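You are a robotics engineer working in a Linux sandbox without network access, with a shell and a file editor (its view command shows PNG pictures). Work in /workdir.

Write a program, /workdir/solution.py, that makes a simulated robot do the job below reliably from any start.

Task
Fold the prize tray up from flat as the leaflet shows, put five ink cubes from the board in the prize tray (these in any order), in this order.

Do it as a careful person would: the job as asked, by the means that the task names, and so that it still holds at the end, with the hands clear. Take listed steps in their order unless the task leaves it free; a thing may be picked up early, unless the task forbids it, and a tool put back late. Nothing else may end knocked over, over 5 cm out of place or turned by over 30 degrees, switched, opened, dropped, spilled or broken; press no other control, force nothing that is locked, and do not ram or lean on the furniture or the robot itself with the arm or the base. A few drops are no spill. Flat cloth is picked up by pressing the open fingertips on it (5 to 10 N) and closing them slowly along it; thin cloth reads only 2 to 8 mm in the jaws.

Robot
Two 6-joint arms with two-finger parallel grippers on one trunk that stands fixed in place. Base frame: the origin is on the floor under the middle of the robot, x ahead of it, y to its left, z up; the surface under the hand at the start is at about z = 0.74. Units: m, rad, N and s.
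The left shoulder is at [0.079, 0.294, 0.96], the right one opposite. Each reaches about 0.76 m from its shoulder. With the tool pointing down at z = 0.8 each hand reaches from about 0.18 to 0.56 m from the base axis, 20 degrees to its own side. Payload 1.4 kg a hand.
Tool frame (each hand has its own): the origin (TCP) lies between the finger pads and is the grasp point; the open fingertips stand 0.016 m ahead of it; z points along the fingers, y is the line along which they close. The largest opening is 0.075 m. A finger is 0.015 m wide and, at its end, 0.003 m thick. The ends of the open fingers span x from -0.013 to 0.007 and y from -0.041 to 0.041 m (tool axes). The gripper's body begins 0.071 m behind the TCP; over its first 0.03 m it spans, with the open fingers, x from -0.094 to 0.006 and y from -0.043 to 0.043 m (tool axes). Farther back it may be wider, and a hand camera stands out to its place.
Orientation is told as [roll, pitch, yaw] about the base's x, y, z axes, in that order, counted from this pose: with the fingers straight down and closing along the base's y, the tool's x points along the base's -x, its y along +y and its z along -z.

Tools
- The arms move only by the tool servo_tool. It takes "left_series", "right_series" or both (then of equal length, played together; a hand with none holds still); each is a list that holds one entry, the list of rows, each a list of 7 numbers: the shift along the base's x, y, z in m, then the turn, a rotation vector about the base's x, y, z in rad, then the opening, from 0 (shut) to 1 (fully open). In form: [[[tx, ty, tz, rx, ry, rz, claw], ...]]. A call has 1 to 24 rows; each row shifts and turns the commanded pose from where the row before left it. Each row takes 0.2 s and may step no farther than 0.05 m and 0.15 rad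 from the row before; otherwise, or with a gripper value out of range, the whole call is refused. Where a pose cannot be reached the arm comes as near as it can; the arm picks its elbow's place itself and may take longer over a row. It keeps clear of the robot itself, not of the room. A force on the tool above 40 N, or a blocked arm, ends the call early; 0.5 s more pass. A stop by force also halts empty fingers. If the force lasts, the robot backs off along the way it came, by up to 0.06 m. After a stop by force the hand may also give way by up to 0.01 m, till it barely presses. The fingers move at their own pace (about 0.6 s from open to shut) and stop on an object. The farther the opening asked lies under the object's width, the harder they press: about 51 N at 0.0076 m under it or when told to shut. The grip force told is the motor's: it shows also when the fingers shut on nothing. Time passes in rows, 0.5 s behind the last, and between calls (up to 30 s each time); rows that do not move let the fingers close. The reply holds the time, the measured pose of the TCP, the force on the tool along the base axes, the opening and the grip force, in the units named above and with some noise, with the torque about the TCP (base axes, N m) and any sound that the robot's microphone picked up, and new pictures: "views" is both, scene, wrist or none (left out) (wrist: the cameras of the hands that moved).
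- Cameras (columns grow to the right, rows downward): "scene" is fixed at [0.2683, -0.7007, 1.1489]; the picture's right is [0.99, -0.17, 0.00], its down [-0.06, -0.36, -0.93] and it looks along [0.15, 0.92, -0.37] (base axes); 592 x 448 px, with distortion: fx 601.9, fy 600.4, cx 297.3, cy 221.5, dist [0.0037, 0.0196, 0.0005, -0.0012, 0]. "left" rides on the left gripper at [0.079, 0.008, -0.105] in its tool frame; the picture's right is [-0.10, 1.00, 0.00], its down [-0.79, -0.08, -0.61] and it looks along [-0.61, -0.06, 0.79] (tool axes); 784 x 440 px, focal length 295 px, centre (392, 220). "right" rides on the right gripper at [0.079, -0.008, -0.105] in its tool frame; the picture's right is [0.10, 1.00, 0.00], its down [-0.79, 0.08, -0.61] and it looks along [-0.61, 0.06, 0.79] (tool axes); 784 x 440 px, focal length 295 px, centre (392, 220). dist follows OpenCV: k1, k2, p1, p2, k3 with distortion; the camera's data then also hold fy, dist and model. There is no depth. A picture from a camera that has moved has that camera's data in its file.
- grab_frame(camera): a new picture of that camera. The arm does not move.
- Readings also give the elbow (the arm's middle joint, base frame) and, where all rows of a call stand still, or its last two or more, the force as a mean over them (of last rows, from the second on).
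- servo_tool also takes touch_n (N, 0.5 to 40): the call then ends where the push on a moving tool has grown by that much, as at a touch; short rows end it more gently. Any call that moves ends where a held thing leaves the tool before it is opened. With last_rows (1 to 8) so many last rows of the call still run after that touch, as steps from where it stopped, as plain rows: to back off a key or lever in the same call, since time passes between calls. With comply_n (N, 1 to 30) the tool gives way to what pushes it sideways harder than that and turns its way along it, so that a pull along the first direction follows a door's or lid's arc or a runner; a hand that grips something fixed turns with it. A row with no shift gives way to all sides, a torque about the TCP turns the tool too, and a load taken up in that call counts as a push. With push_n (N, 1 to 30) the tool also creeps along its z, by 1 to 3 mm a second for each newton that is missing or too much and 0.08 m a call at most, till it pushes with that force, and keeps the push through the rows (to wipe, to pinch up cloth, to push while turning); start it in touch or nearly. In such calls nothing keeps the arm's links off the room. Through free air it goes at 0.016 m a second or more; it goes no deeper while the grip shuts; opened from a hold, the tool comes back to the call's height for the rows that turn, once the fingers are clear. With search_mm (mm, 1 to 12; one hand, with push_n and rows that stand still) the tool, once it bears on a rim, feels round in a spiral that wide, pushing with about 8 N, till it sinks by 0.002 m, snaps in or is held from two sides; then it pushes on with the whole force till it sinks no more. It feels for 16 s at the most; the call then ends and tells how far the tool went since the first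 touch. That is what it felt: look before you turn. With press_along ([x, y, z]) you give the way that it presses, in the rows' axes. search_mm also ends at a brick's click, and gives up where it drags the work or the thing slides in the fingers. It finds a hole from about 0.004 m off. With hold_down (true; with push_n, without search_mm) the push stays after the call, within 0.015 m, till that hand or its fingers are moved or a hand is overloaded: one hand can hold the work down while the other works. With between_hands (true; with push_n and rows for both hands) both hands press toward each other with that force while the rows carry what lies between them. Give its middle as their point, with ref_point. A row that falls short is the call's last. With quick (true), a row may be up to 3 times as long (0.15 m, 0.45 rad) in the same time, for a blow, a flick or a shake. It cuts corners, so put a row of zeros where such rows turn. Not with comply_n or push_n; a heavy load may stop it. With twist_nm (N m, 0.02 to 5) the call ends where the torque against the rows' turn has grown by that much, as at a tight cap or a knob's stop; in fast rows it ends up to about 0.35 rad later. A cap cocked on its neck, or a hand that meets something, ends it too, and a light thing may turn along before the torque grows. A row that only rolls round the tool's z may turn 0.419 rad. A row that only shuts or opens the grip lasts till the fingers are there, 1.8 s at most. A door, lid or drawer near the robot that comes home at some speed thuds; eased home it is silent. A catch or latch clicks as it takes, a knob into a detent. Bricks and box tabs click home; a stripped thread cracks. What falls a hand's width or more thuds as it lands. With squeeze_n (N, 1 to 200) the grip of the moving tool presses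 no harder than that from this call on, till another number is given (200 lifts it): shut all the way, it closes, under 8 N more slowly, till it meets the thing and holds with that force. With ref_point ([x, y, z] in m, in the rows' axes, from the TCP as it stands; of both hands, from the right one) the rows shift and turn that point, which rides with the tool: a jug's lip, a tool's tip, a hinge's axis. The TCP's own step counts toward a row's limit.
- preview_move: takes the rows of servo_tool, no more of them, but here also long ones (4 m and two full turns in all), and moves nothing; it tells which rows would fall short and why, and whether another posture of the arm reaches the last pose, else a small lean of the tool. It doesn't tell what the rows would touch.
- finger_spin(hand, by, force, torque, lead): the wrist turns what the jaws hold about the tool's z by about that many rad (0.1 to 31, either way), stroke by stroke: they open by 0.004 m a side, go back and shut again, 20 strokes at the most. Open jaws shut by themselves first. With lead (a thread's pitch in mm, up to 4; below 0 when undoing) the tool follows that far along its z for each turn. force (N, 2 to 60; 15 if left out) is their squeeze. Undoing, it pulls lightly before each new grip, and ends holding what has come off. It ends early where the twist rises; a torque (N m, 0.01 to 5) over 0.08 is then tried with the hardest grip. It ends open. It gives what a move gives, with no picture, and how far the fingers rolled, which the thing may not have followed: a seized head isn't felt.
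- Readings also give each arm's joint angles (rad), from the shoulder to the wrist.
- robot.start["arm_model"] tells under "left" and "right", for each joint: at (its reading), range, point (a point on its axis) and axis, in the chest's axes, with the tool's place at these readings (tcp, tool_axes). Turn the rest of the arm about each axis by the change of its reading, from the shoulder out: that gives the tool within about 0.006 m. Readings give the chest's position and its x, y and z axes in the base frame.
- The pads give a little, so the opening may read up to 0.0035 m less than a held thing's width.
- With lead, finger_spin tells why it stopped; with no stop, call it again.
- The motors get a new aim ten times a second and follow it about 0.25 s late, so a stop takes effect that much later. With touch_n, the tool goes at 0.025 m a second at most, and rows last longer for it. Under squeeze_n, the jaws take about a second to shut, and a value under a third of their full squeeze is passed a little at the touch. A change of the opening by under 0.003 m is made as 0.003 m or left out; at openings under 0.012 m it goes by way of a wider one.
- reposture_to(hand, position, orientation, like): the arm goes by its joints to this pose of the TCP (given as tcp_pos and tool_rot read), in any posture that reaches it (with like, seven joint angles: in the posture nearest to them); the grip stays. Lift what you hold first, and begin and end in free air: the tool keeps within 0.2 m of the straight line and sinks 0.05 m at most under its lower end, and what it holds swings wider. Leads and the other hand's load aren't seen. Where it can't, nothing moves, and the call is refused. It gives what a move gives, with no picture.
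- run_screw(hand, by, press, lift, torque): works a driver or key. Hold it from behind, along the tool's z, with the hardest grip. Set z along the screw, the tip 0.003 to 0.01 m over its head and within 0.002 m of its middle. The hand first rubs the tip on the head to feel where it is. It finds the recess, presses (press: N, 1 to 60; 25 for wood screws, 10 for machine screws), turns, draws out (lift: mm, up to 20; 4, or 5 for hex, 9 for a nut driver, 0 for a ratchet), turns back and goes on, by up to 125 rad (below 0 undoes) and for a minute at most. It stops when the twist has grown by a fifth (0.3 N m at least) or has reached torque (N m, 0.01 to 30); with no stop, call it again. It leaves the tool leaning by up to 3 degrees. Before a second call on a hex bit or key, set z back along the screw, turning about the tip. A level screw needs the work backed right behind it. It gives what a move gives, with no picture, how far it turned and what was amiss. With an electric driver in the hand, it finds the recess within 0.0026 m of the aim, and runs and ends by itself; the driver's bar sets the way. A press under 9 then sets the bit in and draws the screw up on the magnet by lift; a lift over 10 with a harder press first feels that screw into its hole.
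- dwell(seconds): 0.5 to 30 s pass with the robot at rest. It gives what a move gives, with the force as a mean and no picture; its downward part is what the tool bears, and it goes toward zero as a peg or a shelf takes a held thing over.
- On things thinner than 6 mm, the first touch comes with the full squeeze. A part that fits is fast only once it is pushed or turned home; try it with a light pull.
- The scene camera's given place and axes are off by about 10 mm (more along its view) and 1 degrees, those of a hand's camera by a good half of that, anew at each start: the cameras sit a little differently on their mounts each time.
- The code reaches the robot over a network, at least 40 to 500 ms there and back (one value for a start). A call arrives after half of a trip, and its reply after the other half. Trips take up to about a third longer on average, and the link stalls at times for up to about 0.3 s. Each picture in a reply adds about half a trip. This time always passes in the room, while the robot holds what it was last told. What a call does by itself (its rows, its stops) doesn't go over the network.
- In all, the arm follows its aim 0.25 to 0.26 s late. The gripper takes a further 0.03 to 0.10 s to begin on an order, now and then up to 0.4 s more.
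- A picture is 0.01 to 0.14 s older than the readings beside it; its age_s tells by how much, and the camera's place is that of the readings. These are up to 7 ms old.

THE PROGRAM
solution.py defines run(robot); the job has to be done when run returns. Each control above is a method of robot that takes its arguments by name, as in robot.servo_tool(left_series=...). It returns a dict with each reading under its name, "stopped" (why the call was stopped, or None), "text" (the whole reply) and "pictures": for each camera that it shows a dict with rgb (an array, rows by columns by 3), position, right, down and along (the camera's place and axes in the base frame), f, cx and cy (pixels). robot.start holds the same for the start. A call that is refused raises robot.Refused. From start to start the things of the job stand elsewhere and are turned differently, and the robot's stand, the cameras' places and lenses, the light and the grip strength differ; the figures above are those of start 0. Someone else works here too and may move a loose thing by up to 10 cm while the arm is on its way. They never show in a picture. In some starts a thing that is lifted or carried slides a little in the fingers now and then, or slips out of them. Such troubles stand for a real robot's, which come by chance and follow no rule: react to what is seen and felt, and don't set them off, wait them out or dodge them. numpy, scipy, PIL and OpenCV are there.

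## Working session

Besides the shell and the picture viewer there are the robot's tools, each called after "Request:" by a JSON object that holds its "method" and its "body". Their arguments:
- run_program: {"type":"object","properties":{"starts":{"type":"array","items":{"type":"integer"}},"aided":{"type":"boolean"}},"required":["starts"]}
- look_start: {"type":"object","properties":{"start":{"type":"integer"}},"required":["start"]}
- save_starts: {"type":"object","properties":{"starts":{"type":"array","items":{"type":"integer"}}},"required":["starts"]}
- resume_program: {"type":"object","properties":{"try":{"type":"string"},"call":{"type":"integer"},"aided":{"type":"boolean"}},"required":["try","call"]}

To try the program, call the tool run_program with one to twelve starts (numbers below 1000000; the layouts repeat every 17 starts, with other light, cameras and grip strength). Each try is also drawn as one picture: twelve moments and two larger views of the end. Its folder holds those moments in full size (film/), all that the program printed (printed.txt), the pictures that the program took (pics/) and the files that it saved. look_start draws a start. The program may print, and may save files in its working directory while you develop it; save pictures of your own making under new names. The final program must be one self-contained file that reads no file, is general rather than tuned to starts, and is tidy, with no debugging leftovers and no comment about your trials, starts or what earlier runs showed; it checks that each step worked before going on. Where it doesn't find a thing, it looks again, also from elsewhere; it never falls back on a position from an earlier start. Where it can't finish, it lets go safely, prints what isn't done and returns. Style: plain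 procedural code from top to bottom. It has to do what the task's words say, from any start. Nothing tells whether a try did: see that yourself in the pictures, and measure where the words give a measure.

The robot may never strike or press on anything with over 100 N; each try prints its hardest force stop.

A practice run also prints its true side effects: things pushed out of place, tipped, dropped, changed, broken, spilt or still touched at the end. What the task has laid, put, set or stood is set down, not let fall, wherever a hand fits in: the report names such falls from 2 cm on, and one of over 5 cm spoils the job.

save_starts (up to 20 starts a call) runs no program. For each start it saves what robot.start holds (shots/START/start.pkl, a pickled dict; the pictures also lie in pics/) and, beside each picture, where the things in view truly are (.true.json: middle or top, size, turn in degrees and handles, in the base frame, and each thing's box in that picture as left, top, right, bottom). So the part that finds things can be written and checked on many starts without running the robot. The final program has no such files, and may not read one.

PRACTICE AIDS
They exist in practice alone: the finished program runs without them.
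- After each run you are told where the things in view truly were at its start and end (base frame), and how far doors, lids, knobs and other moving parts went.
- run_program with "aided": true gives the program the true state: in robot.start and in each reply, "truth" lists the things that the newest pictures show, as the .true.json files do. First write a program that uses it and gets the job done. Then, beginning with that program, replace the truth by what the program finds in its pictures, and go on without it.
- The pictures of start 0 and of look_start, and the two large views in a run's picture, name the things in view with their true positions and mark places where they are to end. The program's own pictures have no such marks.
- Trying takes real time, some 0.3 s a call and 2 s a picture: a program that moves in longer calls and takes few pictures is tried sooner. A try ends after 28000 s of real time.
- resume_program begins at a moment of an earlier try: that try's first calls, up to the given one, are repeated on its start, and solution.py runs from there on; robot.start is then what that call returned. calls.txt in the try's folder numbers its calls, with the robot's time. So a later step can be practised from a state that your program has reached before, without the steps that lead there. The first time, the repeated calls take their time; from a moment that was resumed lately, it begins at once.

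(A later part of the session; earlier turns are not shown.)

View /workdir/v/a.png

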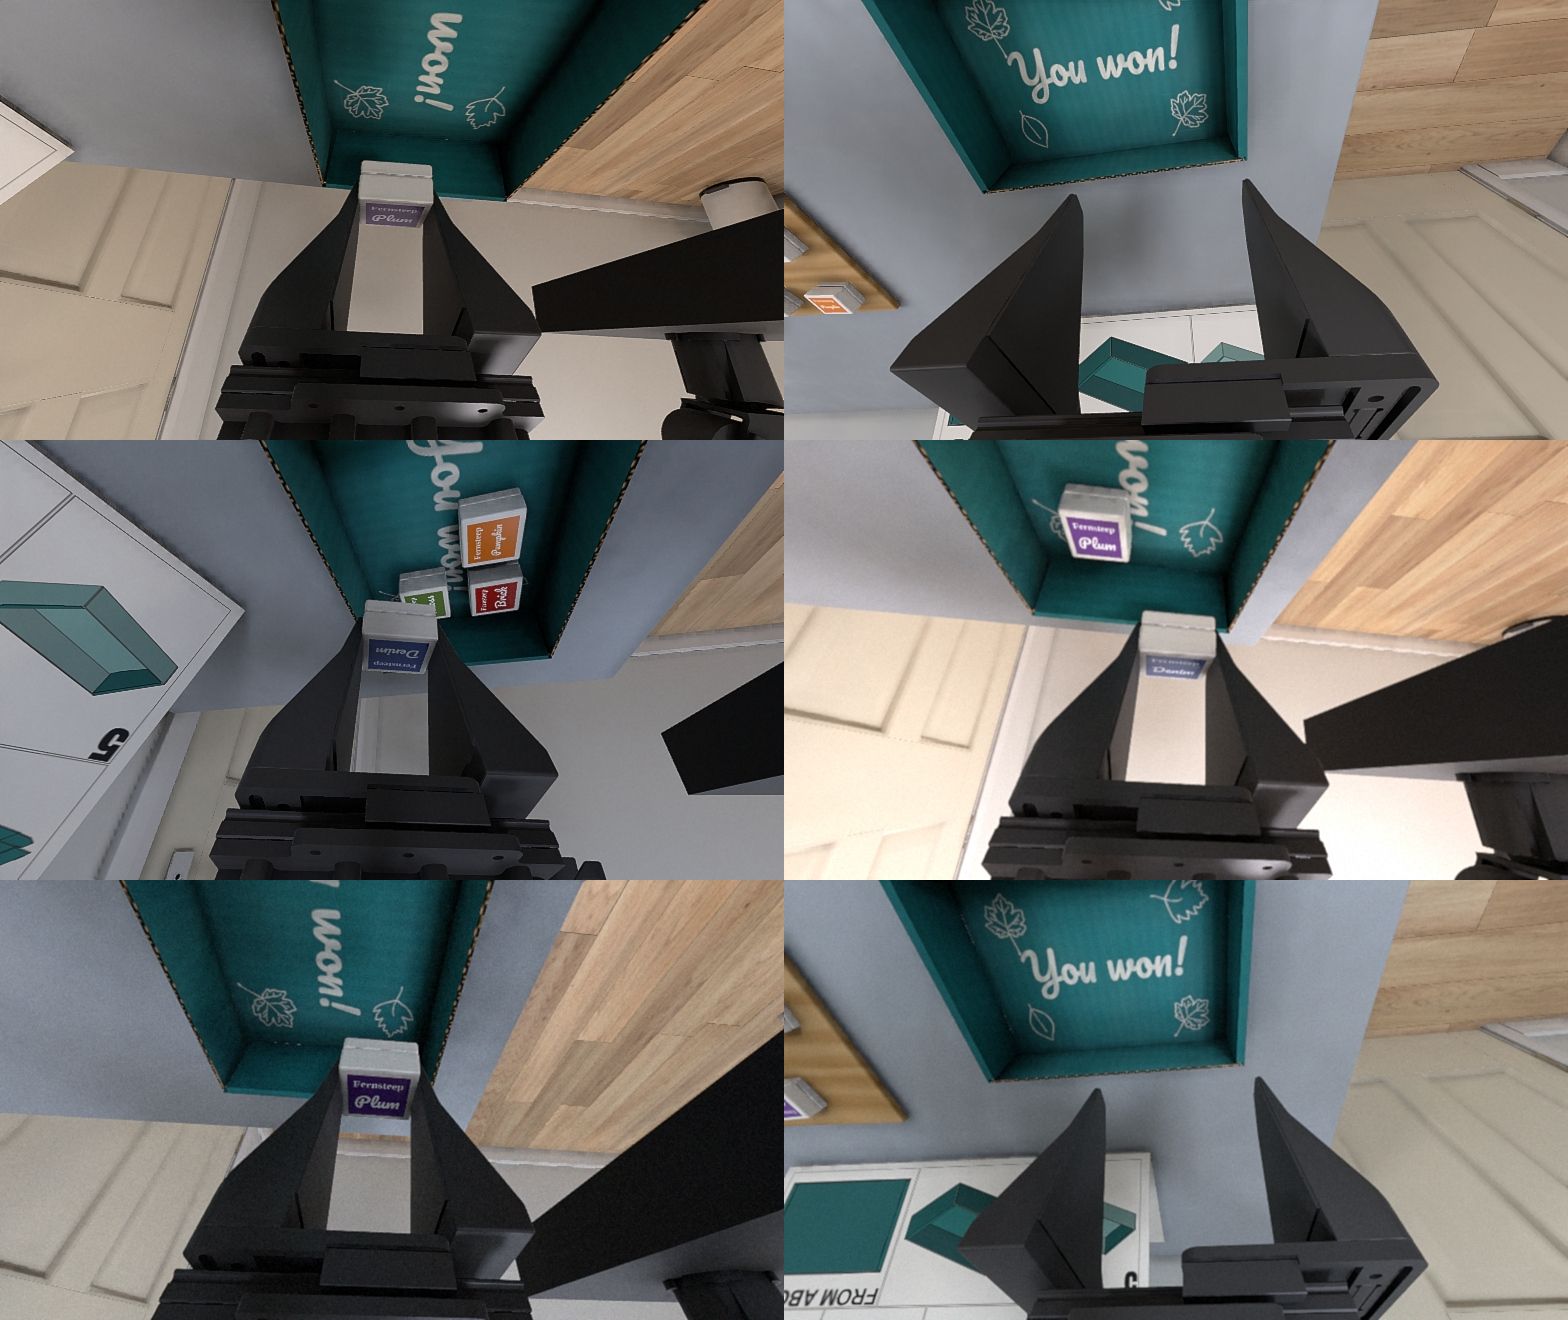

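```bash
cd /workdir && grep -v "^sight\|^find" runs/061_start21/out.txt | cut -c1-170 | head -70; tail -8 runs/061_start21/out.txt | cut -c1-170
```

```text
STATE cal call 18 real 50 cpu 4
27 LIFT v1 rest 0.0 wall x-1 w50.3 g11 rolled 36 l at -61,8,27 e 6,-0,-3 F -2,-0,16 w38.2 H-1  | 333,88,-87 
30 == 334,88,-87 
35 LIFT v2 rest -2.0 wall x-1 w65.5 g14 rolled 36 l at -54,2,30 e 5,0,-4 F -1,-0,13 w48.4 H-0  | 330,88,-87 
38 == 330,88,-87 
46 LIFT v3 rest 2.0 wall x-1 w42.1 g6 rolled 36 l at -68,6,25 e 5,-0,-4 F -1,-1,14 w30.0 H0  | 326,88,-87 
49 == 326,88,-87 
54 LIFT v0 rest -2.0 wall x-1 w64.7 g12 rolled 36 l at -53,6,31 e 6,0,-3 F -1,-0,14 w49.1 H0  | 322,88,-87 
57 == 322,88,-87 
60  l at -77,8,19 e -0,2,2 F 3,2,24 w74.1 H-0  left hand out of reach, approached as far as the arm can: row 9 (row 9: the arm would meet the robot's body; short by 0.005
63 == 322,88,-87 
69 LIFT v2 rest -2.0 wall x-1 w64.4 g13 rolled 36 l at -54,-1,30 e 5,-0,-4 F -1,0,13 w48.4 H0  | 320,88,-88 
72 == 320,88,-88 
76  l at -77,5,17 e 0,0,1 F -2,0,19 w74.5 H0  left hand out of reach, approached as far as the arm can: row 7 (row 7: the arm would meet the robot's body; short by 0.004 
79 == 319,89,-88 
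83  l at -77,8,17 e -0,2,1 F -1,1,19 w74.5 H0  left hand out of reach, approached as far as the arm can: row 8 (row 8: the arm would meet the robot's body; short by 0.005
86 == 318,90,-88 
89  l at -78,8,17 e -1,3,1 F -1,1,15 w74.5 H-0  left hand out of reach, approached as far as the arm can: row 7 (row 7: the arm would meet the robot's body; short by 0.00
92 == 317,91,-88 
98 LIFT v2 rest 1.0 wall x-1 w71.0 g14 rolled 36 l at -52,2,31 e 4,-0,-4 F -3,-1,13 w51.1 H-0  | 314,90,-88 
101 == 315,91,-88 
104  l at -78,5,17 e -1,0,2 F -0,1,13 w73.7 H0  left hand out of reach, approached as far as the arm can: row 5 (row 5: the arm would meet the robot's body; short by 0.00
107 == 314,91,-88 
111  l at -78,7,18 e -1,1,2 F -1,1,15 w73.7 H-1  left hand out of reach, approached as far as the arm can: row 6 (row 6: the arm would meet the robot's body; short by 0.0
114 == 313,92,-88 
117  l at -78,7,18 e -1,1,2 F -0,1,12 w73.7 H0  left hand out of reach, approached as far as the arm can: row 5 (row 5: the arm would meet the robot's body; short by 0.00
120 == 313,92,-88 
124  l at -77,-1,17 e 0,-1,1 F -1,0,10 w73.7 H-0  left hand out of reach, approached as far as the arm can: row 7 (row 7: the arm would meet the robot's body; short by 0.
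127 == 313,93,-88 
131  l at -76,3,17 e 2,-2,1 F -0,1,12 w73.7 H-0  left hand out of reach, approached as far as the arm can: row 5 (row 5: the arm would meet the robot's body; short by 0.0
134 == 312,93,-88 
137  l at -78,7,18 e -1,1,2 F -2,1,12 w73.7 H-0  left hand out of reach, approached as far as the arm can: row 5 (row 5: the arm would meet the robot's body; short by 0.0
140 == 312,94,-88 
144  l at -77,5,18 e 0,-1,2 F -0,0,11 w73.7 H-0  left hand out of reach, approached as far as the arm can: row 5 (row 5: the arm would meet the robot's body; short by 0.0
147 == 311,95,-88 
151  l at -79,1,17 e -1,1,1 F -1,-0,12 w73.7 H-0  left hand out of reach, approached as far as the arm can: row 6 (row 6: the arm would meet the robot's body; short by 0.
154 == 311,95,-88 
158  l at -79,4,17 e -2,-1,2 F -1,2,9 w73.7 H-0  left hand out of reach, approached as far as the arm can: row 4 (row 4: the arm would meet the robot's body; short by 0.0
161 == 311,96,-88 
165  l at -77,6,18 e 0,-0,2 F -0,1,11 w73.7 H1  left hand out of reach, approached as far as the arm can: row 5 (row 5: the arm would meet the robot's body; short by 0.00
168 == 310,96,-88 
171  l at -78,7,19 e -1,1,3 F -0,3,9 w73.7 H-0  left hand out of reach, approached as far as the arm can: row 4 (row 4: the arm would meet the robot's body; short by 0.00
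174 == 310,96,-89 
178  l at -76,-1,17 e 1,-1,0 F -1,0,12 w73.7 H-1  left hand out of reach, approached as far as the arm can: row 6 (row 6: the arm would meet the robot's body; short by 0.
181 == 310,97,-89 
185  l at -78,6,17 e -1,2,2 F -1,-0,11 w73.7 H-0  left hand out of reach, approached as far as the arm can: row 4 (row 4: the arm would meet the robot's body; short by 0.
188 == 309,97,-89 
191  l at -76,6,18 e 1,0,2 F -1,0,8 w73.7 H1  left hand out of reach, approached as far as the arm can: row 4 (row 4: the arm would meet the robot's body; short by 0.003 
194 == 309,98,-89 
198  l at -77,6,18 e -0,0,2 F 0,-2,8 w73.7 H0  left hand out of reach, approached as far as the arm can: row 4 (row 4: the arm would meet the robot's body; short by 0.006
201 == 309,98,-89 
205  l at -79,1,17 e -1,1,1 F -1,1,10 w73.7 H-0  left hand out of reach, approached as far as the arm can: row 5 (row 5: the arm would meet the robot's body; short by 0.0
208 == 309,98,-89 
212  l at -78,5,17 e -0,1,2 F -1,-0,8 w73.7 H0  left hand out of reach, approached as far as the arm can: row 4 (row 4: the arm would meet the robot's body; short by 0.00
215 == 309,99,-89 
217  l at -79,8,52 e -2,2,30 F 1,-0,2 w73.7 H-0  left hand out of reach, approached as far as the arm can: row 1 (row 1: the arm would meet the robot's body; short by 0.0
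220 == 309,99,-89 
224  l at -77,6,18 e 0,-0,2 F -2,1,9 w73.7 H-0  left hand out of reach, approached as far as the arm can: row 4 (row 4: the arm would meet the robot's body; short by 0.00
227 == 308,99,-89 
230  l at -80,1,17 e -2,1,1 F 0,1,8 w73.7 H0  left hand out of reach, approached as far as the arm can: row 5 (row 5: the arm would meet the robot's body; short by 0.005 
233 == 308,99,-89 
236  l at -79,6,17 e -1,1,2 F -0,0,5 w73.7 H-0  left hand out of reach, approached as far as the arm can: row 3 (row 3: the arm would meet the robot's body; short by 0.00
239 == 308,99,-89 
242  l at -78,6,18 e -1,-0,2 F -1,2,8 w73.7 H0  left hand out of reach, approached as far as the arm can: row 4 (row 4: the arm would meet the robot's body; short by 0.00
245 == 308,99,-89 
248  l at -78,7,19 e -1,1,3 F -0,1,7 w73.7 H1  left hand out of reach, approached as far as the arm can: row 3 (row 3: the arm would meet the robot's body; short by 0.005
251 == 308,100,-89 
254  l at -79,1,17 e -2,1,1 F -1,2,8 w73.7 H1  left hand out of reach, approached as far as the arm can: row 5 (row 5: the arm would meet the robot's body; short by 0.005
257 == 308,100,-89 
261  l at -78,6,17 e -1,1,2 F -0,1,10 w73.7 H0  left hand out of reach, approached as far as the arm can: row 4 (row 4: the arm would meet the robot's body; short by 0.00
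    ~~~~~~~~~^^^^^^^^^^^^
  File "solution.py", line 1175, in fold_tray
    raise_long_walls(left, tray)
    ~~~~~~~~~~~~~~~~^^^^^^^^^^^^
  File "solution.py", line 1109, in raise_long_walls
    raise ValueError('a long wall does not stay up')
ValueError: a long wall does not stay up
```

```bash
cd /workdir && for d in runs/055_start* runs/057_start* runs/061_start*; do echo "$d: $(grep -o 'LIFT v[0-9] rest [-0-9.]* [a-z]* x[-0-9]*' $d/out.txt | awk '{printf "%s%s%s(%d) ", substr($5,1,1), ($5=="wall"?($6=="x1"?"F":"N"):""), substr($2,2,1), $4}')" | cut -c1-700; done; grep -h -A6 "^-- drag" runs/05[57]_start*/out.txt runs/061*/out.txt | cut -c1-150 | head -50
```

```text
runs/055_start0: wN1(0) wN2(6) wN3(18) wN0(26) wN1(41) wF3(0) wF0(0) wF1(0) wF2(0) wF3(0) wF0(0) wF1(0) wF2(0) wF3(0) wF0(0) wF1(0) wF2(0) wF3(0) wF0(0) wF1(0) wF2(0) wF3(0) wF0(0) wF1(0) wF2(0) wF3(0) wF0(0) wF1(0) wF2(0) wF3(0) wF0(0) wF1(0) wF2(0) wF3(19) wF0(33) e1(0) e2(6) e3(11) e0(14) e1(15) e2(18) e3(24) e0(40) e1(41) e2(41) e3(41) e0(43) e1(44) e2(44) e3(1) e0(2) e1(4) e2(8) e3(10) e0(18) e1(19) e2(24) e3(34) e0(37) e1(39) e2(44) e3(44) 
runs/055_start11: wN1(0) wN2(0) wN3(0) wN0(0) wN1(0) wN2(0) wN3(0) wN0(0) wN1(0) wN2(0) wN3(0) wN0(0) wN1(0) wN2(0) wN1(0) wN2(0) wN3(0) wN0(0) wN1(5) wN2(17) wN3(24) wN0(24) wN1(31) wF2(0) wF3(0) wF0(0) wF1(0) wF2(0) wF3(19) wF0(29) 
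runs/055_start14: wF1(0) wF2(4) wF3(26) wF0(44) 
runs/055_start16: wN1(0) wN2(0) wN3(0) wN0(0) wN1(0) wN2(2) wN3(23) wN0(28) wF1(0) wF2(0) wF3(11) wF0(21) wF1(32) e2(0) e3(4) e0(8) e1(9) e2(11) e3(21) e0(33) e1(0) e2(5) e3(5) e0(7) e1(9) e2(11) e3(13) e0(14) e1(16) e2(18) e3(22) e0(29) e1(37) e2(41) 
runs/055_start3: wN1(0) wN3(0) wN0(0) wN3(0) wN2(0) wN3(7) wN0(19) wN1(25) wN2(31) wF3(0) wF0(0) wF1(0) wF2(0) wF3(7) wF0(27) e1(0) e2(3) e3(9) e0(20) e1(34) 
runs/055_start7: wF2(0) wF3(12) wF0(17) wF1(28) wF2(34) wN3(0) wN0(0) wN1(0) wN2(0) wN3(10) wN0(20) wN1(25) wN2(28) wN3(28) wN0(30) wN1(34) e2(0) e3(3) e0(18) e1(21) e2(32) 
runs/057_start1: wF1(0) wF2(1) wF3(15) wF0(21) wF1(30) wN2(0) wN3(9) wN0(17) wN1(24) wN2(26) wN3(28) wN0(29) e1(0) e2(8) e3(8) e0(11) e1(9) e2(11) e3(0) e0(1) e1(0) e2(1) e3(1) e0(1) e1(6) e2(7) e3(7) e0(7) e1(7) e2(7) e3(7) e0(9) e1(12) e2(13) 
runs/057_start11: wN2(0) wN3(8) wN1(22) wN2(28) wN3(30) wN0(30) wF1(0) wF2(0) wF3(5) wF0(16) wF1(24) wF2(34) e3(0) e0(1) e1(1) e2(1) e3(1) e0(1) e1(1) e2(1) e3(1) e0(7) e1(7) e2(9) e3(10) e0(13) 
runs/057_start14: wF1(0) wF3(9) wF0(28) wN1(0) wN2(0) wN3(0) wN0(0) wN1(2) wN2(2) wN0(21) wN1(26) wN2(33) e3(0) e0(7) e1(10) e2(11) e3(14) 
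runs/057_start15: wF1(0) wF2(1) wF3(13) wF1(20) wF2(31) wN3(0) wN0(0) wN1(0) wN2(0) wN2(0) wN3(0) wN0(0) wN1(0) wN2(0) wN3(0) wN0(0) wN1(0) wN2(0) wN3(0) wN0(0) wN2(0) wN3(13) wN0(24) wN1(29) wN2(37) e3(0) e0(0) e1(2) e2(7) e3(9) e0(9) e1(9) e2(9) e3(11) e0(11) e1(12) e2(12) e3(12) e0(12) e1(12) e2(12) e3(12) e0(12) e1(12) e2(13) e3(14) e0(14) e1(14) e2(14) e3(14) e0(14) e1(14) e2(14) e3(14) e0(14) e1(0) e2(1) e3(1) e0(1) e1(1) e2(7) e3(7) e0(9) e1(11) e2(11) e3(11) e0(12) 
runs/057_start3: wN1(0) wN2(1) wN3(12) wN0(25) wN1(30) wF2(0) wF3(2) wF0(15) wF1(32) e2(0) e3(1) e0(1) e1(1) e2(1) e3(1) e0(3) e1(9) e2(9) e3(9) e0(13) e1(14) e2(0) e3(1) e0(0) e1(1) e2(7) e3(12) e0(11) e1(14) 
runs/057_start6: wF1(0) wF2(0) wF3(16) wF0(27) wF1(38) wN2(0) wN3(0) wN0(0) wN1(0) wN2(0) wN3(0) wN0(1) wN1(17) wN2(22) wN3(28) wN0(34) e1(0) e2(0) e3(1) e0(0) e1(2) e2(0) e3(6) e0(11) e1(13) e2(2) e3(2) e0(0) e1(1) e2(7) e3(9) e0(12) e1(12) e2(14) 
runs/061_start17: wN1(0) wN3(-1) wN0(-2) wN2(0) wN3(6) wN1(24) wN2(31) wF3(-1) wF0(3) wF1(-1) wF2(11) wF3(31) e0(4) e1(0) e2(2) e3(2) e0(2) e1(0) e2(6) e3(10) e0(12) e1(12) e2(12) e3(14) e0(14) e1(4) e2(4) e3(4) e0(6) e1(12) e2(12) e3(14) 
runs/061_start19: wF1(0) wF2(1) wF3(0) wF0(0) wF1(1) wF2(1) wF3(1) wF0(0) wF2(1) wF3(17) wF0(29) wN1(5) wN2(2) wN3(16) wN0(28) wN1(32) e2(4) e0(2) e1(14) e2(6) e3(8) e0(8) e1(10) e2(6) e3(2) e0(6) e1(12) e2(10) e3(12) e0(10) e1(12) e2(14) 
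runs/061_start21: wN1(0) wN2(-2) wN3(2) wN0(-2) wN2(-2) wN2(1) 
runs/061_start22: wN1(0) wN2(-2) wN3(-2) wN0(-1) wN1(-2) wN2(-2) wN3(21) wN0(31) wF1(-1) wF2(12) wF3(31) e0(0) e1(4) e2(12) e3(12) e0(14) e1(12) e2(0) e3(4) e0(2) e1(6) e2(4) e3(6) 
runs/061_start24: 
runs/061_start28: 
runs/061_start31: wN1(1) wN2(0) wN3(0) wN0(4) wN1(20) wN2(27) wN3(33) wF1(1) wF2(0) wF3(0) wF0(1) wF1(0) wF2(0) wF3(21) wF0(42) e1(-4) e2(6) e3(6) e0(-4) e1(-4) e2(-4) e3(-4) e0(6) e1(0) e2(-4) e3(-4) e0(6) e1(-4) e2(4) e3(4) e0(-4) e1(0) e2(6) e3(0) e0(-2) e1(-4) e2(4) e3(-4) e0(4) e1(-4) e2(6) e3(0) e0(-4) e1(-4) e2(-4) e3(-4) e0(4) e1(-4) e2(-4) e3(-2) e0(6) e1(-2) e2(0) e3(2) e0(2) e1(10) e2(10) e3(6) e0(-2) e1(2) e2(2) e3(2) e0(2) e1(6) e2(6) e3(2) e0(2) e1(12) e2(4) e3(10) e0(10) e1(14) 
runs/061_start32: wF1(0) wF2(1) wF3(1) wF0(0) wF1(0) wF2(1) wF3(19) wF0(28) wN1(5) wN2(-2) wN3(-2) wN0(-2) wN1(6) wN2(-2) wN0(-2) wN1(-2) wN2(5) wN3(-2) wN0(-2) wN1(9) wN2(17) wN3(24) wN0(28) wN1(33) wN2(41) e3(4) e0(0) e1(0) e2(4) e3(10) e0(10) e1(10) e2(12) e3(12) e0(14) e1(4) e2(4) e3(4) e0(6) e1(10) e2(6) e3(8) e0(10) e1(10) e2(8) e3(10) e0(10) e1(10) e2(12) 
-- drag {-1: np.float64(8.1), 1: -1.1} (array([0.435, 0.09 , 0.74 ]), np.float64(0.012433435323152092))
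22 dragged l at -111,38,5 e 12,-6,3 F 5,-3,6 w50.2  | 455,86,-81 
23 drag off l at -109,35,63 e 2,-3,-2 F -2,3,-2 w50.2  | 454,86,-81 
27 == 454,86,-81 
-- drag {-1: np.float64(20.1), 1: -1.1} (array([0.435, 0.09 , 0.74 ]), np.float64(0.003396185048495582))
31 dragged l at -63,15,5 e 10,-5,3 F 5,-3,4 w49.8  | 437,88,-81 
32 drag off l at -63,18,63 e -1,3,-2 F -1,-0,-3 w49.8  | 436,88,-81 
34 == 436,88,-81 
-- drag {-1: np.float64(24.1), 1: -1.1} (array([0.435, 0.09 , 0.74 ]), np.float64(0.0002503783031607698))
37 dragged l at -55,20,5 e 10,-3,3 F 5,-2,5 w49.8  | 426,90,-81 
38 drag off l at -55,24,64 e -0,4,-1 F -2,1,-2 w49.8  | 425,90,-81 
40 == 425,90,-81 
-- drag {-1: np.float64(24.1), 1: -1.1} (array([0.435, 0.09 , 0.74 ]), np.float64(0.014540647020330744))
44 dragged l at -56,11,5 e 15,-7,3 F 5,-2,6 w49.8  | 414,89,-81 
45 drag off l at -54,11,63 e 1,-0,-2 F -0,-2,-2 w49.8  | 413,89,-81 
47 == 413,89,-81 
56 LIFT v1 rest 0.0 wall x1 w46.4 g12 rolled 36 l at 63,6,24 e -5,0,-5 F -2,2,19 w31.9  | 416,90,-81 bw:4 
59 == 415,89,-81 bw:4 
64 LIFT v2 rest 4.1 wall x1 w66.9 g14 rolled 36 l at 54,-3,31 e 0,-1,-3 F 2,-0,16 w54.0  | 413,89,-81 bw:56 
--
-- drag {-1: np.float64(20.1), 1: -1.1} (array([0.425, 0.225, 0.74 ]), np.float64(0.24768073745505648))
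44 dragged l at -135,67,6 e 9,-2,4 F 6,-3,5 w49.5  | 462,216,-84 
45 drag off l at -137,65,67 e -2,-2,2 F -0,-0,-1 w49.5  | 461,216,-84 
48 == 461,216,-84 
53  l at 75,-8,20 e 2,-1,4 F 1,1,1 w65.5 STOP stopped in row 2 (left hand): the force on the tool passed its limit a | 462,216,-84 
56 == 462,216,-84 
62 LIFT v2 rest 0.8 wall x1 w58.7 g8 rolled 36 l at 59,2,28 e -2,-1,-5 F -2,0,14 w45.5  | 462,217,-84 bw:12 
--
-- drag {-1: np.float64(24.1), 1: -1.1} (array([0.45, 0.15, 0.74]), np.float64(0.12348489291875885))
22 dragged l at -55,42,4 e 10,1,2 F 6,-3,6 w49.9  | 460,146,-110 
23 drag off l at -54,42,64 e 1,0,-0 F -1,-2,-2 w50.2  | 459,146,-110 
25 == 459,146,-110 
34 LIFT v1 rest -0.0 wall x1 w39.0 g0 rolled 36 l at 60,3,21 e -5,0,-7 F -4,-0,19 w28.9  | 458,146,-110 
37 == 455,147,-110 
43 LIFT v2 rest 1.0 wall x1 w61.6 g14 rolled 36 l at 55,-4,27 e -3,0,-6 F -3,0,20 w47.1  | 456,146,-110 bw:15 
--
-- drag {-1: np.float64(8.1), 1: -1.1} (array([0.435, 0.1  , 0.74 ]), np.float64(0.01181974116520166))
22 dragged l at -102,55,5 e 17,-5,3 F 5,-2,5 w50.2  | 453,98,-81 
23 drag off l at -99,56,63 e 3,1,-2 F 1,-2,-2 w50.2  | 452,98,-81 
27 == 452,98,-81 
-- drag {-1: np.float64(20.1), 1: -1.1} (array([0.435, 0.1  , 0.74 ]), np.float64(0.0029892995188593972))
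31 dragged l at -57,6,5 e 14,-6,3 F 5,-2,5 w49.8  | 441,96,-80 
32 drag off l at -54,4,62 e 3,-2,-2 F 0,-1,-3 w49.8  | 441,96,-80 
34 == 441,96,-80 
-- drag {-1: np.float64(24.1), 1: -1.1} (array([0.435, 0.1  , 0.74 ]), np.float64(0.0007215582838820782))
38 dragged l at -57,25,5 e 10,-6,3 F 6,-4,4 w49.8  | 426,100,-80 
39 drag off l at -54,25,66 e 4,-0,1 F -0,-1,-3 w49.8  | 425,101,-80 
41 == 425,101,-80 
50 LIFT v1 rest 0.0 wall x1 w47.1 g13 rolled 36 l at 61,5,24 e -5,0,-5 F -2,2,20 w33.8  | 427,101,-80 bw:9 
53 == 426,101,-80 bw:9 
```

```bash
cd /workdir && for s in 17 19 22 31 32; do echo "== $s"; awk '/STATE end2/{f=1} f' runs/061_start$s/out.txt | grep "STOP\|heard\|reach" | cut -c1-260 | head -8;  awk '/STATE end2/{f=1} f' runs/061_start$s/out.txt | grep -c " lifted "; done; awk '/STATE end2/{f=1} f' runs/061_start32/out.txt | grep " lifted \| over \| risen " | cut -c1-170 | head -40
```

```text
== 17
13
== 19
12
== 22
12
== 31
10
== 32
10
807 lifted r at 355,-270,74 e 1,-0,-1 F 1,1,-3 w31.7   | 376,94,89 353,-265,87 515,-261,30 495,-186,30 437,-281,30 418,-206,30
808 over r at 27,-49,75 e 3,-1,-0 F 5,9,-2 w31.7   | 376,94,89 346,140,84t1 515,-261,30 495,-186,30 437,-281,30 418,-206,30
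810 over r at 34,-37,82 e 10,11,7 F 3,5,0 w31.7   | 376,94,89 344,132,92t3 515,-261,30 495,-186,30 437,-281,30 418,-206,30
817 risen r at 347,-275,77 e 1,-3,2 F 0,0,-2 w41.8   | 376,94,89 345,-265,30 515,-261,30 495,-186,30 437,-281,30 418,-206,30
830 lifted r at 352,-269,74 e 0,1,-1 F -1,1,-2 w31.7   | 376,94,89 347,-265,84 515,-261,30 495,-186,30 437,-281,30 418,-206,30
831 over r at 26,-49,75 e 2,-1,0 F 1,2,-0 w31.7   | 376,94,89 348,138,82t1 515,-261,30 495,-186,30 437,-281,30 418,-206,30
839 risen r at 350,-270,75 e 4,-1,-0 F -1,1,-2 w41.8   | 376,94,89 342,-266,30 515,-261,30 495,-186,30 437,-281,30 418,-206,30
866 lifted r at 422,-209,74 e 1,1,-1 F 2,1,-3 w31.7   | 376,94,89 342,-266,30 420,-205,87 495,-186,30 515,-261,30 437,-281,30
867 over r at -26,50,75 e -2,2,0 F -6,-9,-1 w31.7   | 376,94,89 342,-266,30 347,142,86 495,-186,30 515,-261,30 437,-281,30
877 risen r at 420,-207,73 e 2,-0,-2 F 2,-1,-3 w41.8   | 376,94,89 342,-266,30 416,-203,30 495,-186,30 515,-261,30 437,-281,30
905 lifted r at 419,-206,76 e 1,-0,1 F -2,0,-4 w31.7   | 376,94,89 342,-266,30 418,-202,89 495,-186,30 515,-261,30 437,-281,30
906 over r at 25,-49,76 e 1,-1,1 F 6,9,-2 w31.7   | 376,94,89 342,-266,30 349,142,87 495,-186,30 515,-261,30 437,-281,30
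908 over r at 28,-44,82 e 4,4,7 F 0,-0,1 w31.7   | 376,94,89 342,-266,30 355,140,93t2 495,-186,30 515,-261,30 437,-281,30
917 risen r at 416,-205,73 e 2,1,-2 F 2,1,-2 w41.8   | 376,94,89 342,-266,30 413,-203,30 495,-186,30 515,-261,30 437,-281,30
944 lifted r at 414,-207,73 e -2,-1,-2 F 2,0,-3 w31.9   | 376,94,89 342,-266,30 411,-203,85 495,-186,30 515,-261,30 437,-281,30
945 over r at -26,51,78 e -2,3,3 F -4,-8,-1 w31.9   | 376,94,89 342,-266,30 346,141,89t1 495,-186,30 515,-261,30 437,-281,30
954 risen r at 412,-205,75 e -0,1,-0 F -2,-1,-3 w42.0   | 376,94,89 342,-266,30 409,-203,30 495,-186,30 515,-261,30 437,-281,30
984 lifted r at 472,-239,71 e 1,2,-4 F -1,0,-3 w31.7   | 376,94,89 342,-266,30 468,-234,81 495,-186,30 515,-261,30 437,-281,30
985 over r at 27,-49,77 e 3,-1,2 F 6,9,-1 w31.7   | 376,94,89 342,-266,30 346,140,86 495,-186,30 515,-261,30 437,-281,30
987 over r at 31,-45,85 e 7,3,10 F 0,-1,2 w31.7   | 376,94,89 342,-266,30 352,138,93t2 495,-186,30 515,-261,30 437,-281,30
996 risen r at 473,-242,74 e 1,0,-1 F -0,1,-3 w41.8   | 376,94,89 342,-266,30 466,-235,30 495,-186,30 515,-261,30 437,-281,30
1024 lifted r at 442,-282,73 e 2,-0,-2 F -4,-1,-2 w31.7   | 376,94,89 342,-266,30 466,-235,30 439,-279,84 515,-261,30 495,-186,30
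1025 over r at 25,-51,80 e 1,-3,5 F 6,11,-1 w31.7   | 376,94,89 342,-266,30 466,-235,30 348,141,89t1 515,-261,30 495,-186,30
1035 risen r at 440,-288,75 e 1,-1,-0 F 4,1,-2 w41.8   | 376,94,89 342,-266,30 466,-235,30 435,-280,30 515,-261,30 495,-186,30
1062 lifted r at 439,-283,74 e 1,-1,-1 F -1,0,-3 w31.7   | 376,94,89 342,-266,30 466,-235,30 436,-279,87 515,-261,30 495,-186,30
1063 over r at -23,51,79 e 1,3,4 F -5,-6,-0 w31.7   | 376,94,89 342,-266,30 466,-235,30 350,141,90t1 515,-261,30 495,-186,30
1072 risen r at 435,-282,74 e 2,0,-1 F 5,-1,-2 w41.8   | 376,94,89 342,-266,30 466,-235,30 430,-279,30 515,-261,30 495,-186,30
1100 lifted r at 433,-281,75 e 1,1,0 F -0,0,-2 w31.7   | 376,94,89 342,-266,30 466,-235,30 432,-276,87t1 515,-261,30 495,-186,30
1101 over r at 25,-48,76 e 1,-0,1 F 6,10,-1 w31.7   | 376,94,89 342,-266,30 466,-235,30 348,141,87t1 515,-261,30 495,-186,30
1110 risen r at 431,-283,74 e 0,-1,-1 F -0,0,-2 w41.8   | 376,94,89 342,-266,30 466,-235,30 429,-277,30 515,-261,30 495,-186,30
1138 lifted r at 433,-279,76 e 2,-0,1 F 2,0,-3 w31.7   | 376,94,89 342,-266,30 466,-235,30 431,-275,88 515,-261,30 495,-186,30
1139 over r at 25,-49,76 e 1,-1,1 F 3,6,-0 w31.7   | 376,94,89 342,-266,30 466,-235,30 347,142,86t1 515,-261,30 495,-186,30
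1148 risen r at 428,-281,74 e -0,-1,-1 F -0,1,-3 w41.8   | 376,94,89 342,-266,30 466,-235,30 426,-276,30 515,-261,30 495,-186,30
```

```bash
cd /workdir && grep -A1 "LIFT.* end " runs/061_start31/out.txt | grep -v "^--" | sed -e 's/ at .* F / F /' | cut -c1-175 | head -64
```

```text
293 LIFT v1 rest -4.0 end x-0 w71.9 g10 rolled 28 l F -1,2,17 w54.5 H19  | 420,93,-89 bw:(78) fw:(77) lbe:83 lfe:96 rbe:-7 
296 == 420,93,-89 bw:80 fw:80 lbe:78 lfe:77 rbe:-7 
303 LIFT v2 rest 6.0 end x-0 w72.3 g15 rolled 28 l F -4,2,12 w55.1 H20  | 420,94,-89 bw:(80) fw:(80) lbe:103 lfe:90 rbe:-7 
306 == 420,94,-89 bw:84 fw:82 lbe:78 lfe:77 rbe:-7 
313 LIFT v3 rest 6.0 end x-0 w70.9 g15 rolled 28 l F -2,3,16 w53.5 H20  | 420,94,-89 bw:(84) fw:(82) lbe:101 lfe:90 rbe:-7 
316 == 420,94,-89 bw:86 fw:83 lbe:78 lfe:77 rbe:-7 
323 LIFT v0 rest -4.0 end x-0 w71.3 g16 rolled 28 l F -1,3,18 w55.1 H20  | 421,95,-88 bw:(86) fw:(83) lbe:79 lfe:94 rbe:-7 
326 == 421,95,-88 bw:86 fw:82 lbe:78 lfe:77 rbe:-7 
336 LIFT v1 rest -4.0 end x-0 w69.3 g10 rolled 28 l F -0,2,18 w52.1 H19  | 421,95,-88 bw:(86) fw:(82) lbe:78 lfe:95 rbe:-7 
339 == 421,95,-88 bw:86 fw:81 lbe:78 lfe:77 rbe:-7 
345 LIFT v2 rest -4.0 end x-0 w70.6 g14 rolled 28 l F -1,3,15 w53.5 H18  | 421,96,-88 bw:(86) fw:(81) lbe:99 lfe:91 rbe:-7 
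348 == 421,96,-88 bw:86 fw:83 lbe:78 lfe:77 rbe:-7 
358 LIFT v3 rest -4.0 end x-0 w63.4 g5 rolled 28 l F -2,2,16 w47.9 H19  | 421,97,-88 bw:(86) fw:(83) lbe:78 lfe:88 rbe:-7 
361 == 421,97,-88 bw:86 fw:82 lbe:78 lfe:77 rbe:-7 
368 LIFT v0 rest 6.0 end x-0 w69.6 g17 rolled 28 l F -3,3,13 w52.1 H18  | 421,97,-88 bw:(86) fw:(82) lbe:105 lfe:88 rbe:-7 
371 == 421,98,-88 bw:86 fw:83 lbe:78 lfe:77 rbe:-7 
381 LIFT v1 rest 0.0 end x-0 w66.7 g11 rolled 28 l F -1,1,19 w50.2 H18  | 421,98,-88 bw:(86) fw:(83) lbe:78 lfe:92 rbe:-7 
384 == 422,98,-88 bw:86 fw:82 lbe:78 lfe:77 rbe:-7 
391 LIFT v2 rest -4.0 end x-0 w68.3 g16 rolled 28 l F -0,3,14 w53.1 H19  | 422,98,-88 bw:(86) fw:(82) lbe:98 lfe:91 rbe:-7 
394 == 422,98,-88 bw:86 fw:83 lbe:78 lfe:77 rbe:-7 
404 LIFT v3 rest -4.0 end x-0 w66.7 g6 rolled 28 l F -1,4,17 w50.8 H19  | 422,98,-88 bw:(86) fw:(83) lbe:78 lfe:97 rbe:-7 
407 == 422,99,-88 bw:86 fw:82 lbe:78 lfe:77 rbe:-7 
414 LIFT v0 rest 6.0 end x-0 w67.0 g15 rolled 28 l F -2,2,15 w50.2 H18  | 422,99,-88 bw:(86) fw:(82) lbe:102 lfe:90 rbe:-7 
417 == 422,99,-88 bw:86 fw:83 lbe:78 lfe:77 rbe:-7 
427 LIFT v1 rest -4.0 end x-0 w61.1 g10 rolled 28 l F -1,4,20 w47.9 H18  | 422,100,-88 bw:(86) fw:(83) lbe:78 lfe:87 rbe:-7 
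430 == 422,100,-88 bw:86 fw:83 lbe:78 lfe:77 rbe:-7 
436 LIFT v2 rest 4.0 end x-0 w64.7 g15 rolled 28 l F 0,1,13 w49.2 H18  | 422,100,-88 bw:(86) fw:(83) lbe:98 lfe:89 rbe:-7 
439 == 422,100,-88 bw:86 fw:83 lbe:78 lfe:77 rbe:-7 
446 LIFT v3 rest 4.0 end x-0 w67.7 g11 rolled 28 l F -1,1,12 w51.2 H18  | 422,100,-88 bw:(86) fw:(83) lbe:105 lfe:90 rbe:-7 
449 == 422,100,-88 bw:86 fw:83 lbe:78 lfe:77 rbe:-7 
456 LIFT v0 rest -4.0 end x-0 w66.7 g14 rolled 28 l F -1,3,17 w52.1 H18  | 422,100,-88 bw:(86) fw:(83) lbe:78 lfe:97 rbe:-7 
459 == 422,100,-88 bw:86 fw:82 lbe:78 lfe:77 rbe:-7 
469 LIFT v1 rest 0.0 end x-0 w63.7 g11 rolled 28 l F -1,3,20 w50.5 H17  | 423,100,-88 bw:(86) fw:(82) lbe:78 lfe:94 rbe:-7 
472 == 423,101,-88 bw:86 fw:82 lbe:78 lfe:77 rbe:-7 
479 LIFT v2 rest 6.0 end x-0 w65.3 g13 rolled 28 l F -4,2,15 w48.5 H18  | 423,101,-88 bw:(86) fw:(82) lbe:97 lfe:90 rbe:-7 
482 == 423,101,-88 bw:86 fw:83 lbe:78 lfe:77 rbe:-7 
492 LIFT v3 rest 0.0 end x-0 w65.7 g10 rolled 28 l F -1,2,17 w48.8 H18  | 423,101,-88 bw:(86) fw:(83) lbe:79 lfe:94 rbe:-7 
495 == 423,101,-88 bw:86 fw:82 lbe:78 lfe:77 rbe:-7 
502 LIFT v0 rest -2.0 end x-0 w67.7 g15 rolled 28 l F -1,3,18 w52.8 H18  | 423,101,-88 bw:(86) fw:(82) lbe:81 lfe:98 rbe:-7 
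505 == 423,101,-88 bw:86 fw:82 lbe:78 lfe:77 rbe:-7 
515 LIFT v1 rest -4.0 end x-0 w58.1 g10 rolled 28 l F 1,1,18 w45.2 H18  | 423,102,-88 bw:(86) fw:(82) lbe:78 lfe:87 rbe:-7 
518 == 423,102,-88 bw:86 fw:83 lbe:78 lfe:77 rbe:-7 
525 LIFT v2 rest 4.0 end x-0 w64.0 g15 rolled 28 l F -2,2,15 w50.2 H18  | 423,102,-87 bw:(86) fw:(83) lbe:101 lfe:90 rbe:-7 
528 == 423,102,-87 bw:86 fw:83 lbe:78 lfe:77 rbe:-7 
538 LIFT v3 rest -4.0 end x-0 w63.4 g7 rolled 28 l F -2,2,18 w47.2 H17  | 423,102,-87 bw:(86) fw:(83) lbe:79 lfe:96 rbe:-7 
541 == 423,102,-87 bw:86 fw:82 lbe:78 lfe:77 rbe:-7 
548 LIFT v0 rest 4.0 end x-0 w63.7 g12 rolled 28 l F -3,3,14 w50.5 H18  | 423,103,-87 bw:(86) fw:(82) lbe:101 lfe:90 rbe:-7 
551 == 423,103,-87 bw:86 fw:83 lbe:78 lfe:77 rbe:-7 
561 LIFT v1 rest -4.0 end x-0 w59.4 g11 rolled 28 l F -1,2,18 w46.9 H17  | 423,103,-87 bw:(86) fw:(83) lbe:78 lfe:91 rbe:-7 
564 == 423,103,-87 bw:86 fw:82 lbe:78 lfe:77 rbe:-7 
570 LIFT v2 rest 6.0 end x-0 w64.0 g13 rolled 28 l F -3,3,14 w50.5 H18  | 424,103,-87 bw:(86) fw:(82) lbe:103 lfe:90 rbe:-7 
573 == 424,103,-87 bw:86 fw:83 lbe:78 lfe:77 rbe:-7 
583 LIFT v3 rest 0.0 end x-0 w62.7 g10 rolled 28 l F -1,2,18 w46.5 H17  | 424,103,-87 bw:(86) fw:(83) lbe:78 lfe:96 rbe:-7 
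586 == 424,103,-87 bw:86 fw:81 lbe:78 lfe:77 rbe:-7 
593 LIFT v0 rest -4.0 end x-0 w65.0 g15 rolled 28 l F 0,2,20 w50.5 H17  | 424,103,-87 bw:(86) fw:(81) lbe:79 lfe:101 rbe:-7 
596 == 424,103,-87 bw:86 fw:80 lbe:78 lfe:77 rbe:-7 
606 LIFT v1 rest -4.0 end x-0 w62.0 g10 rolled 28 l F 0,4,19 w48.5 H17  | 424,103,-87 bw:(86) fw:(80) lbe:78 lfe:96 rbe:-7 
609 == 424,104,-87 bw:86 fw:81 lbe:78 lfe:77 rbe:-7 
616 LIFT v2 rest -4.0 end x-0 w62.7 g16 rolled 28 l F -1,2,16 w48.8 H17  | 424,104,-87 bw:(86) fw:(81) lbe:99 lfe:90 rbe:-7 
619 == 424,104,-87 bw:86 fw:83 lbe:78 lfe:77 rbe:-7 
629 LIFT v3 rest -4.0 end x-0 w59.1 g10 rolled 28 l F -2,3,18 w45.9 H18  | 424,104,-87 bw:(86) fw:(83) lbe:78 lfe:89 rbe:-7 
632 == 424,104,-87 bw:86 fw:83 lbe:78 lfe:77 rbe:-7 
639 LIFT v0 rest 4.0 end x-0 w63.0 g16 rolled 28 l F -2,2,15 w49.2 H16  | 424,104,-87 bw:(86) fw:(83) lbe:104 lfe:89 rbe:-7 
642 == 424,104,-87 bw:86 fw:83 lbe:78 lfe:77 rbe:-7 
```

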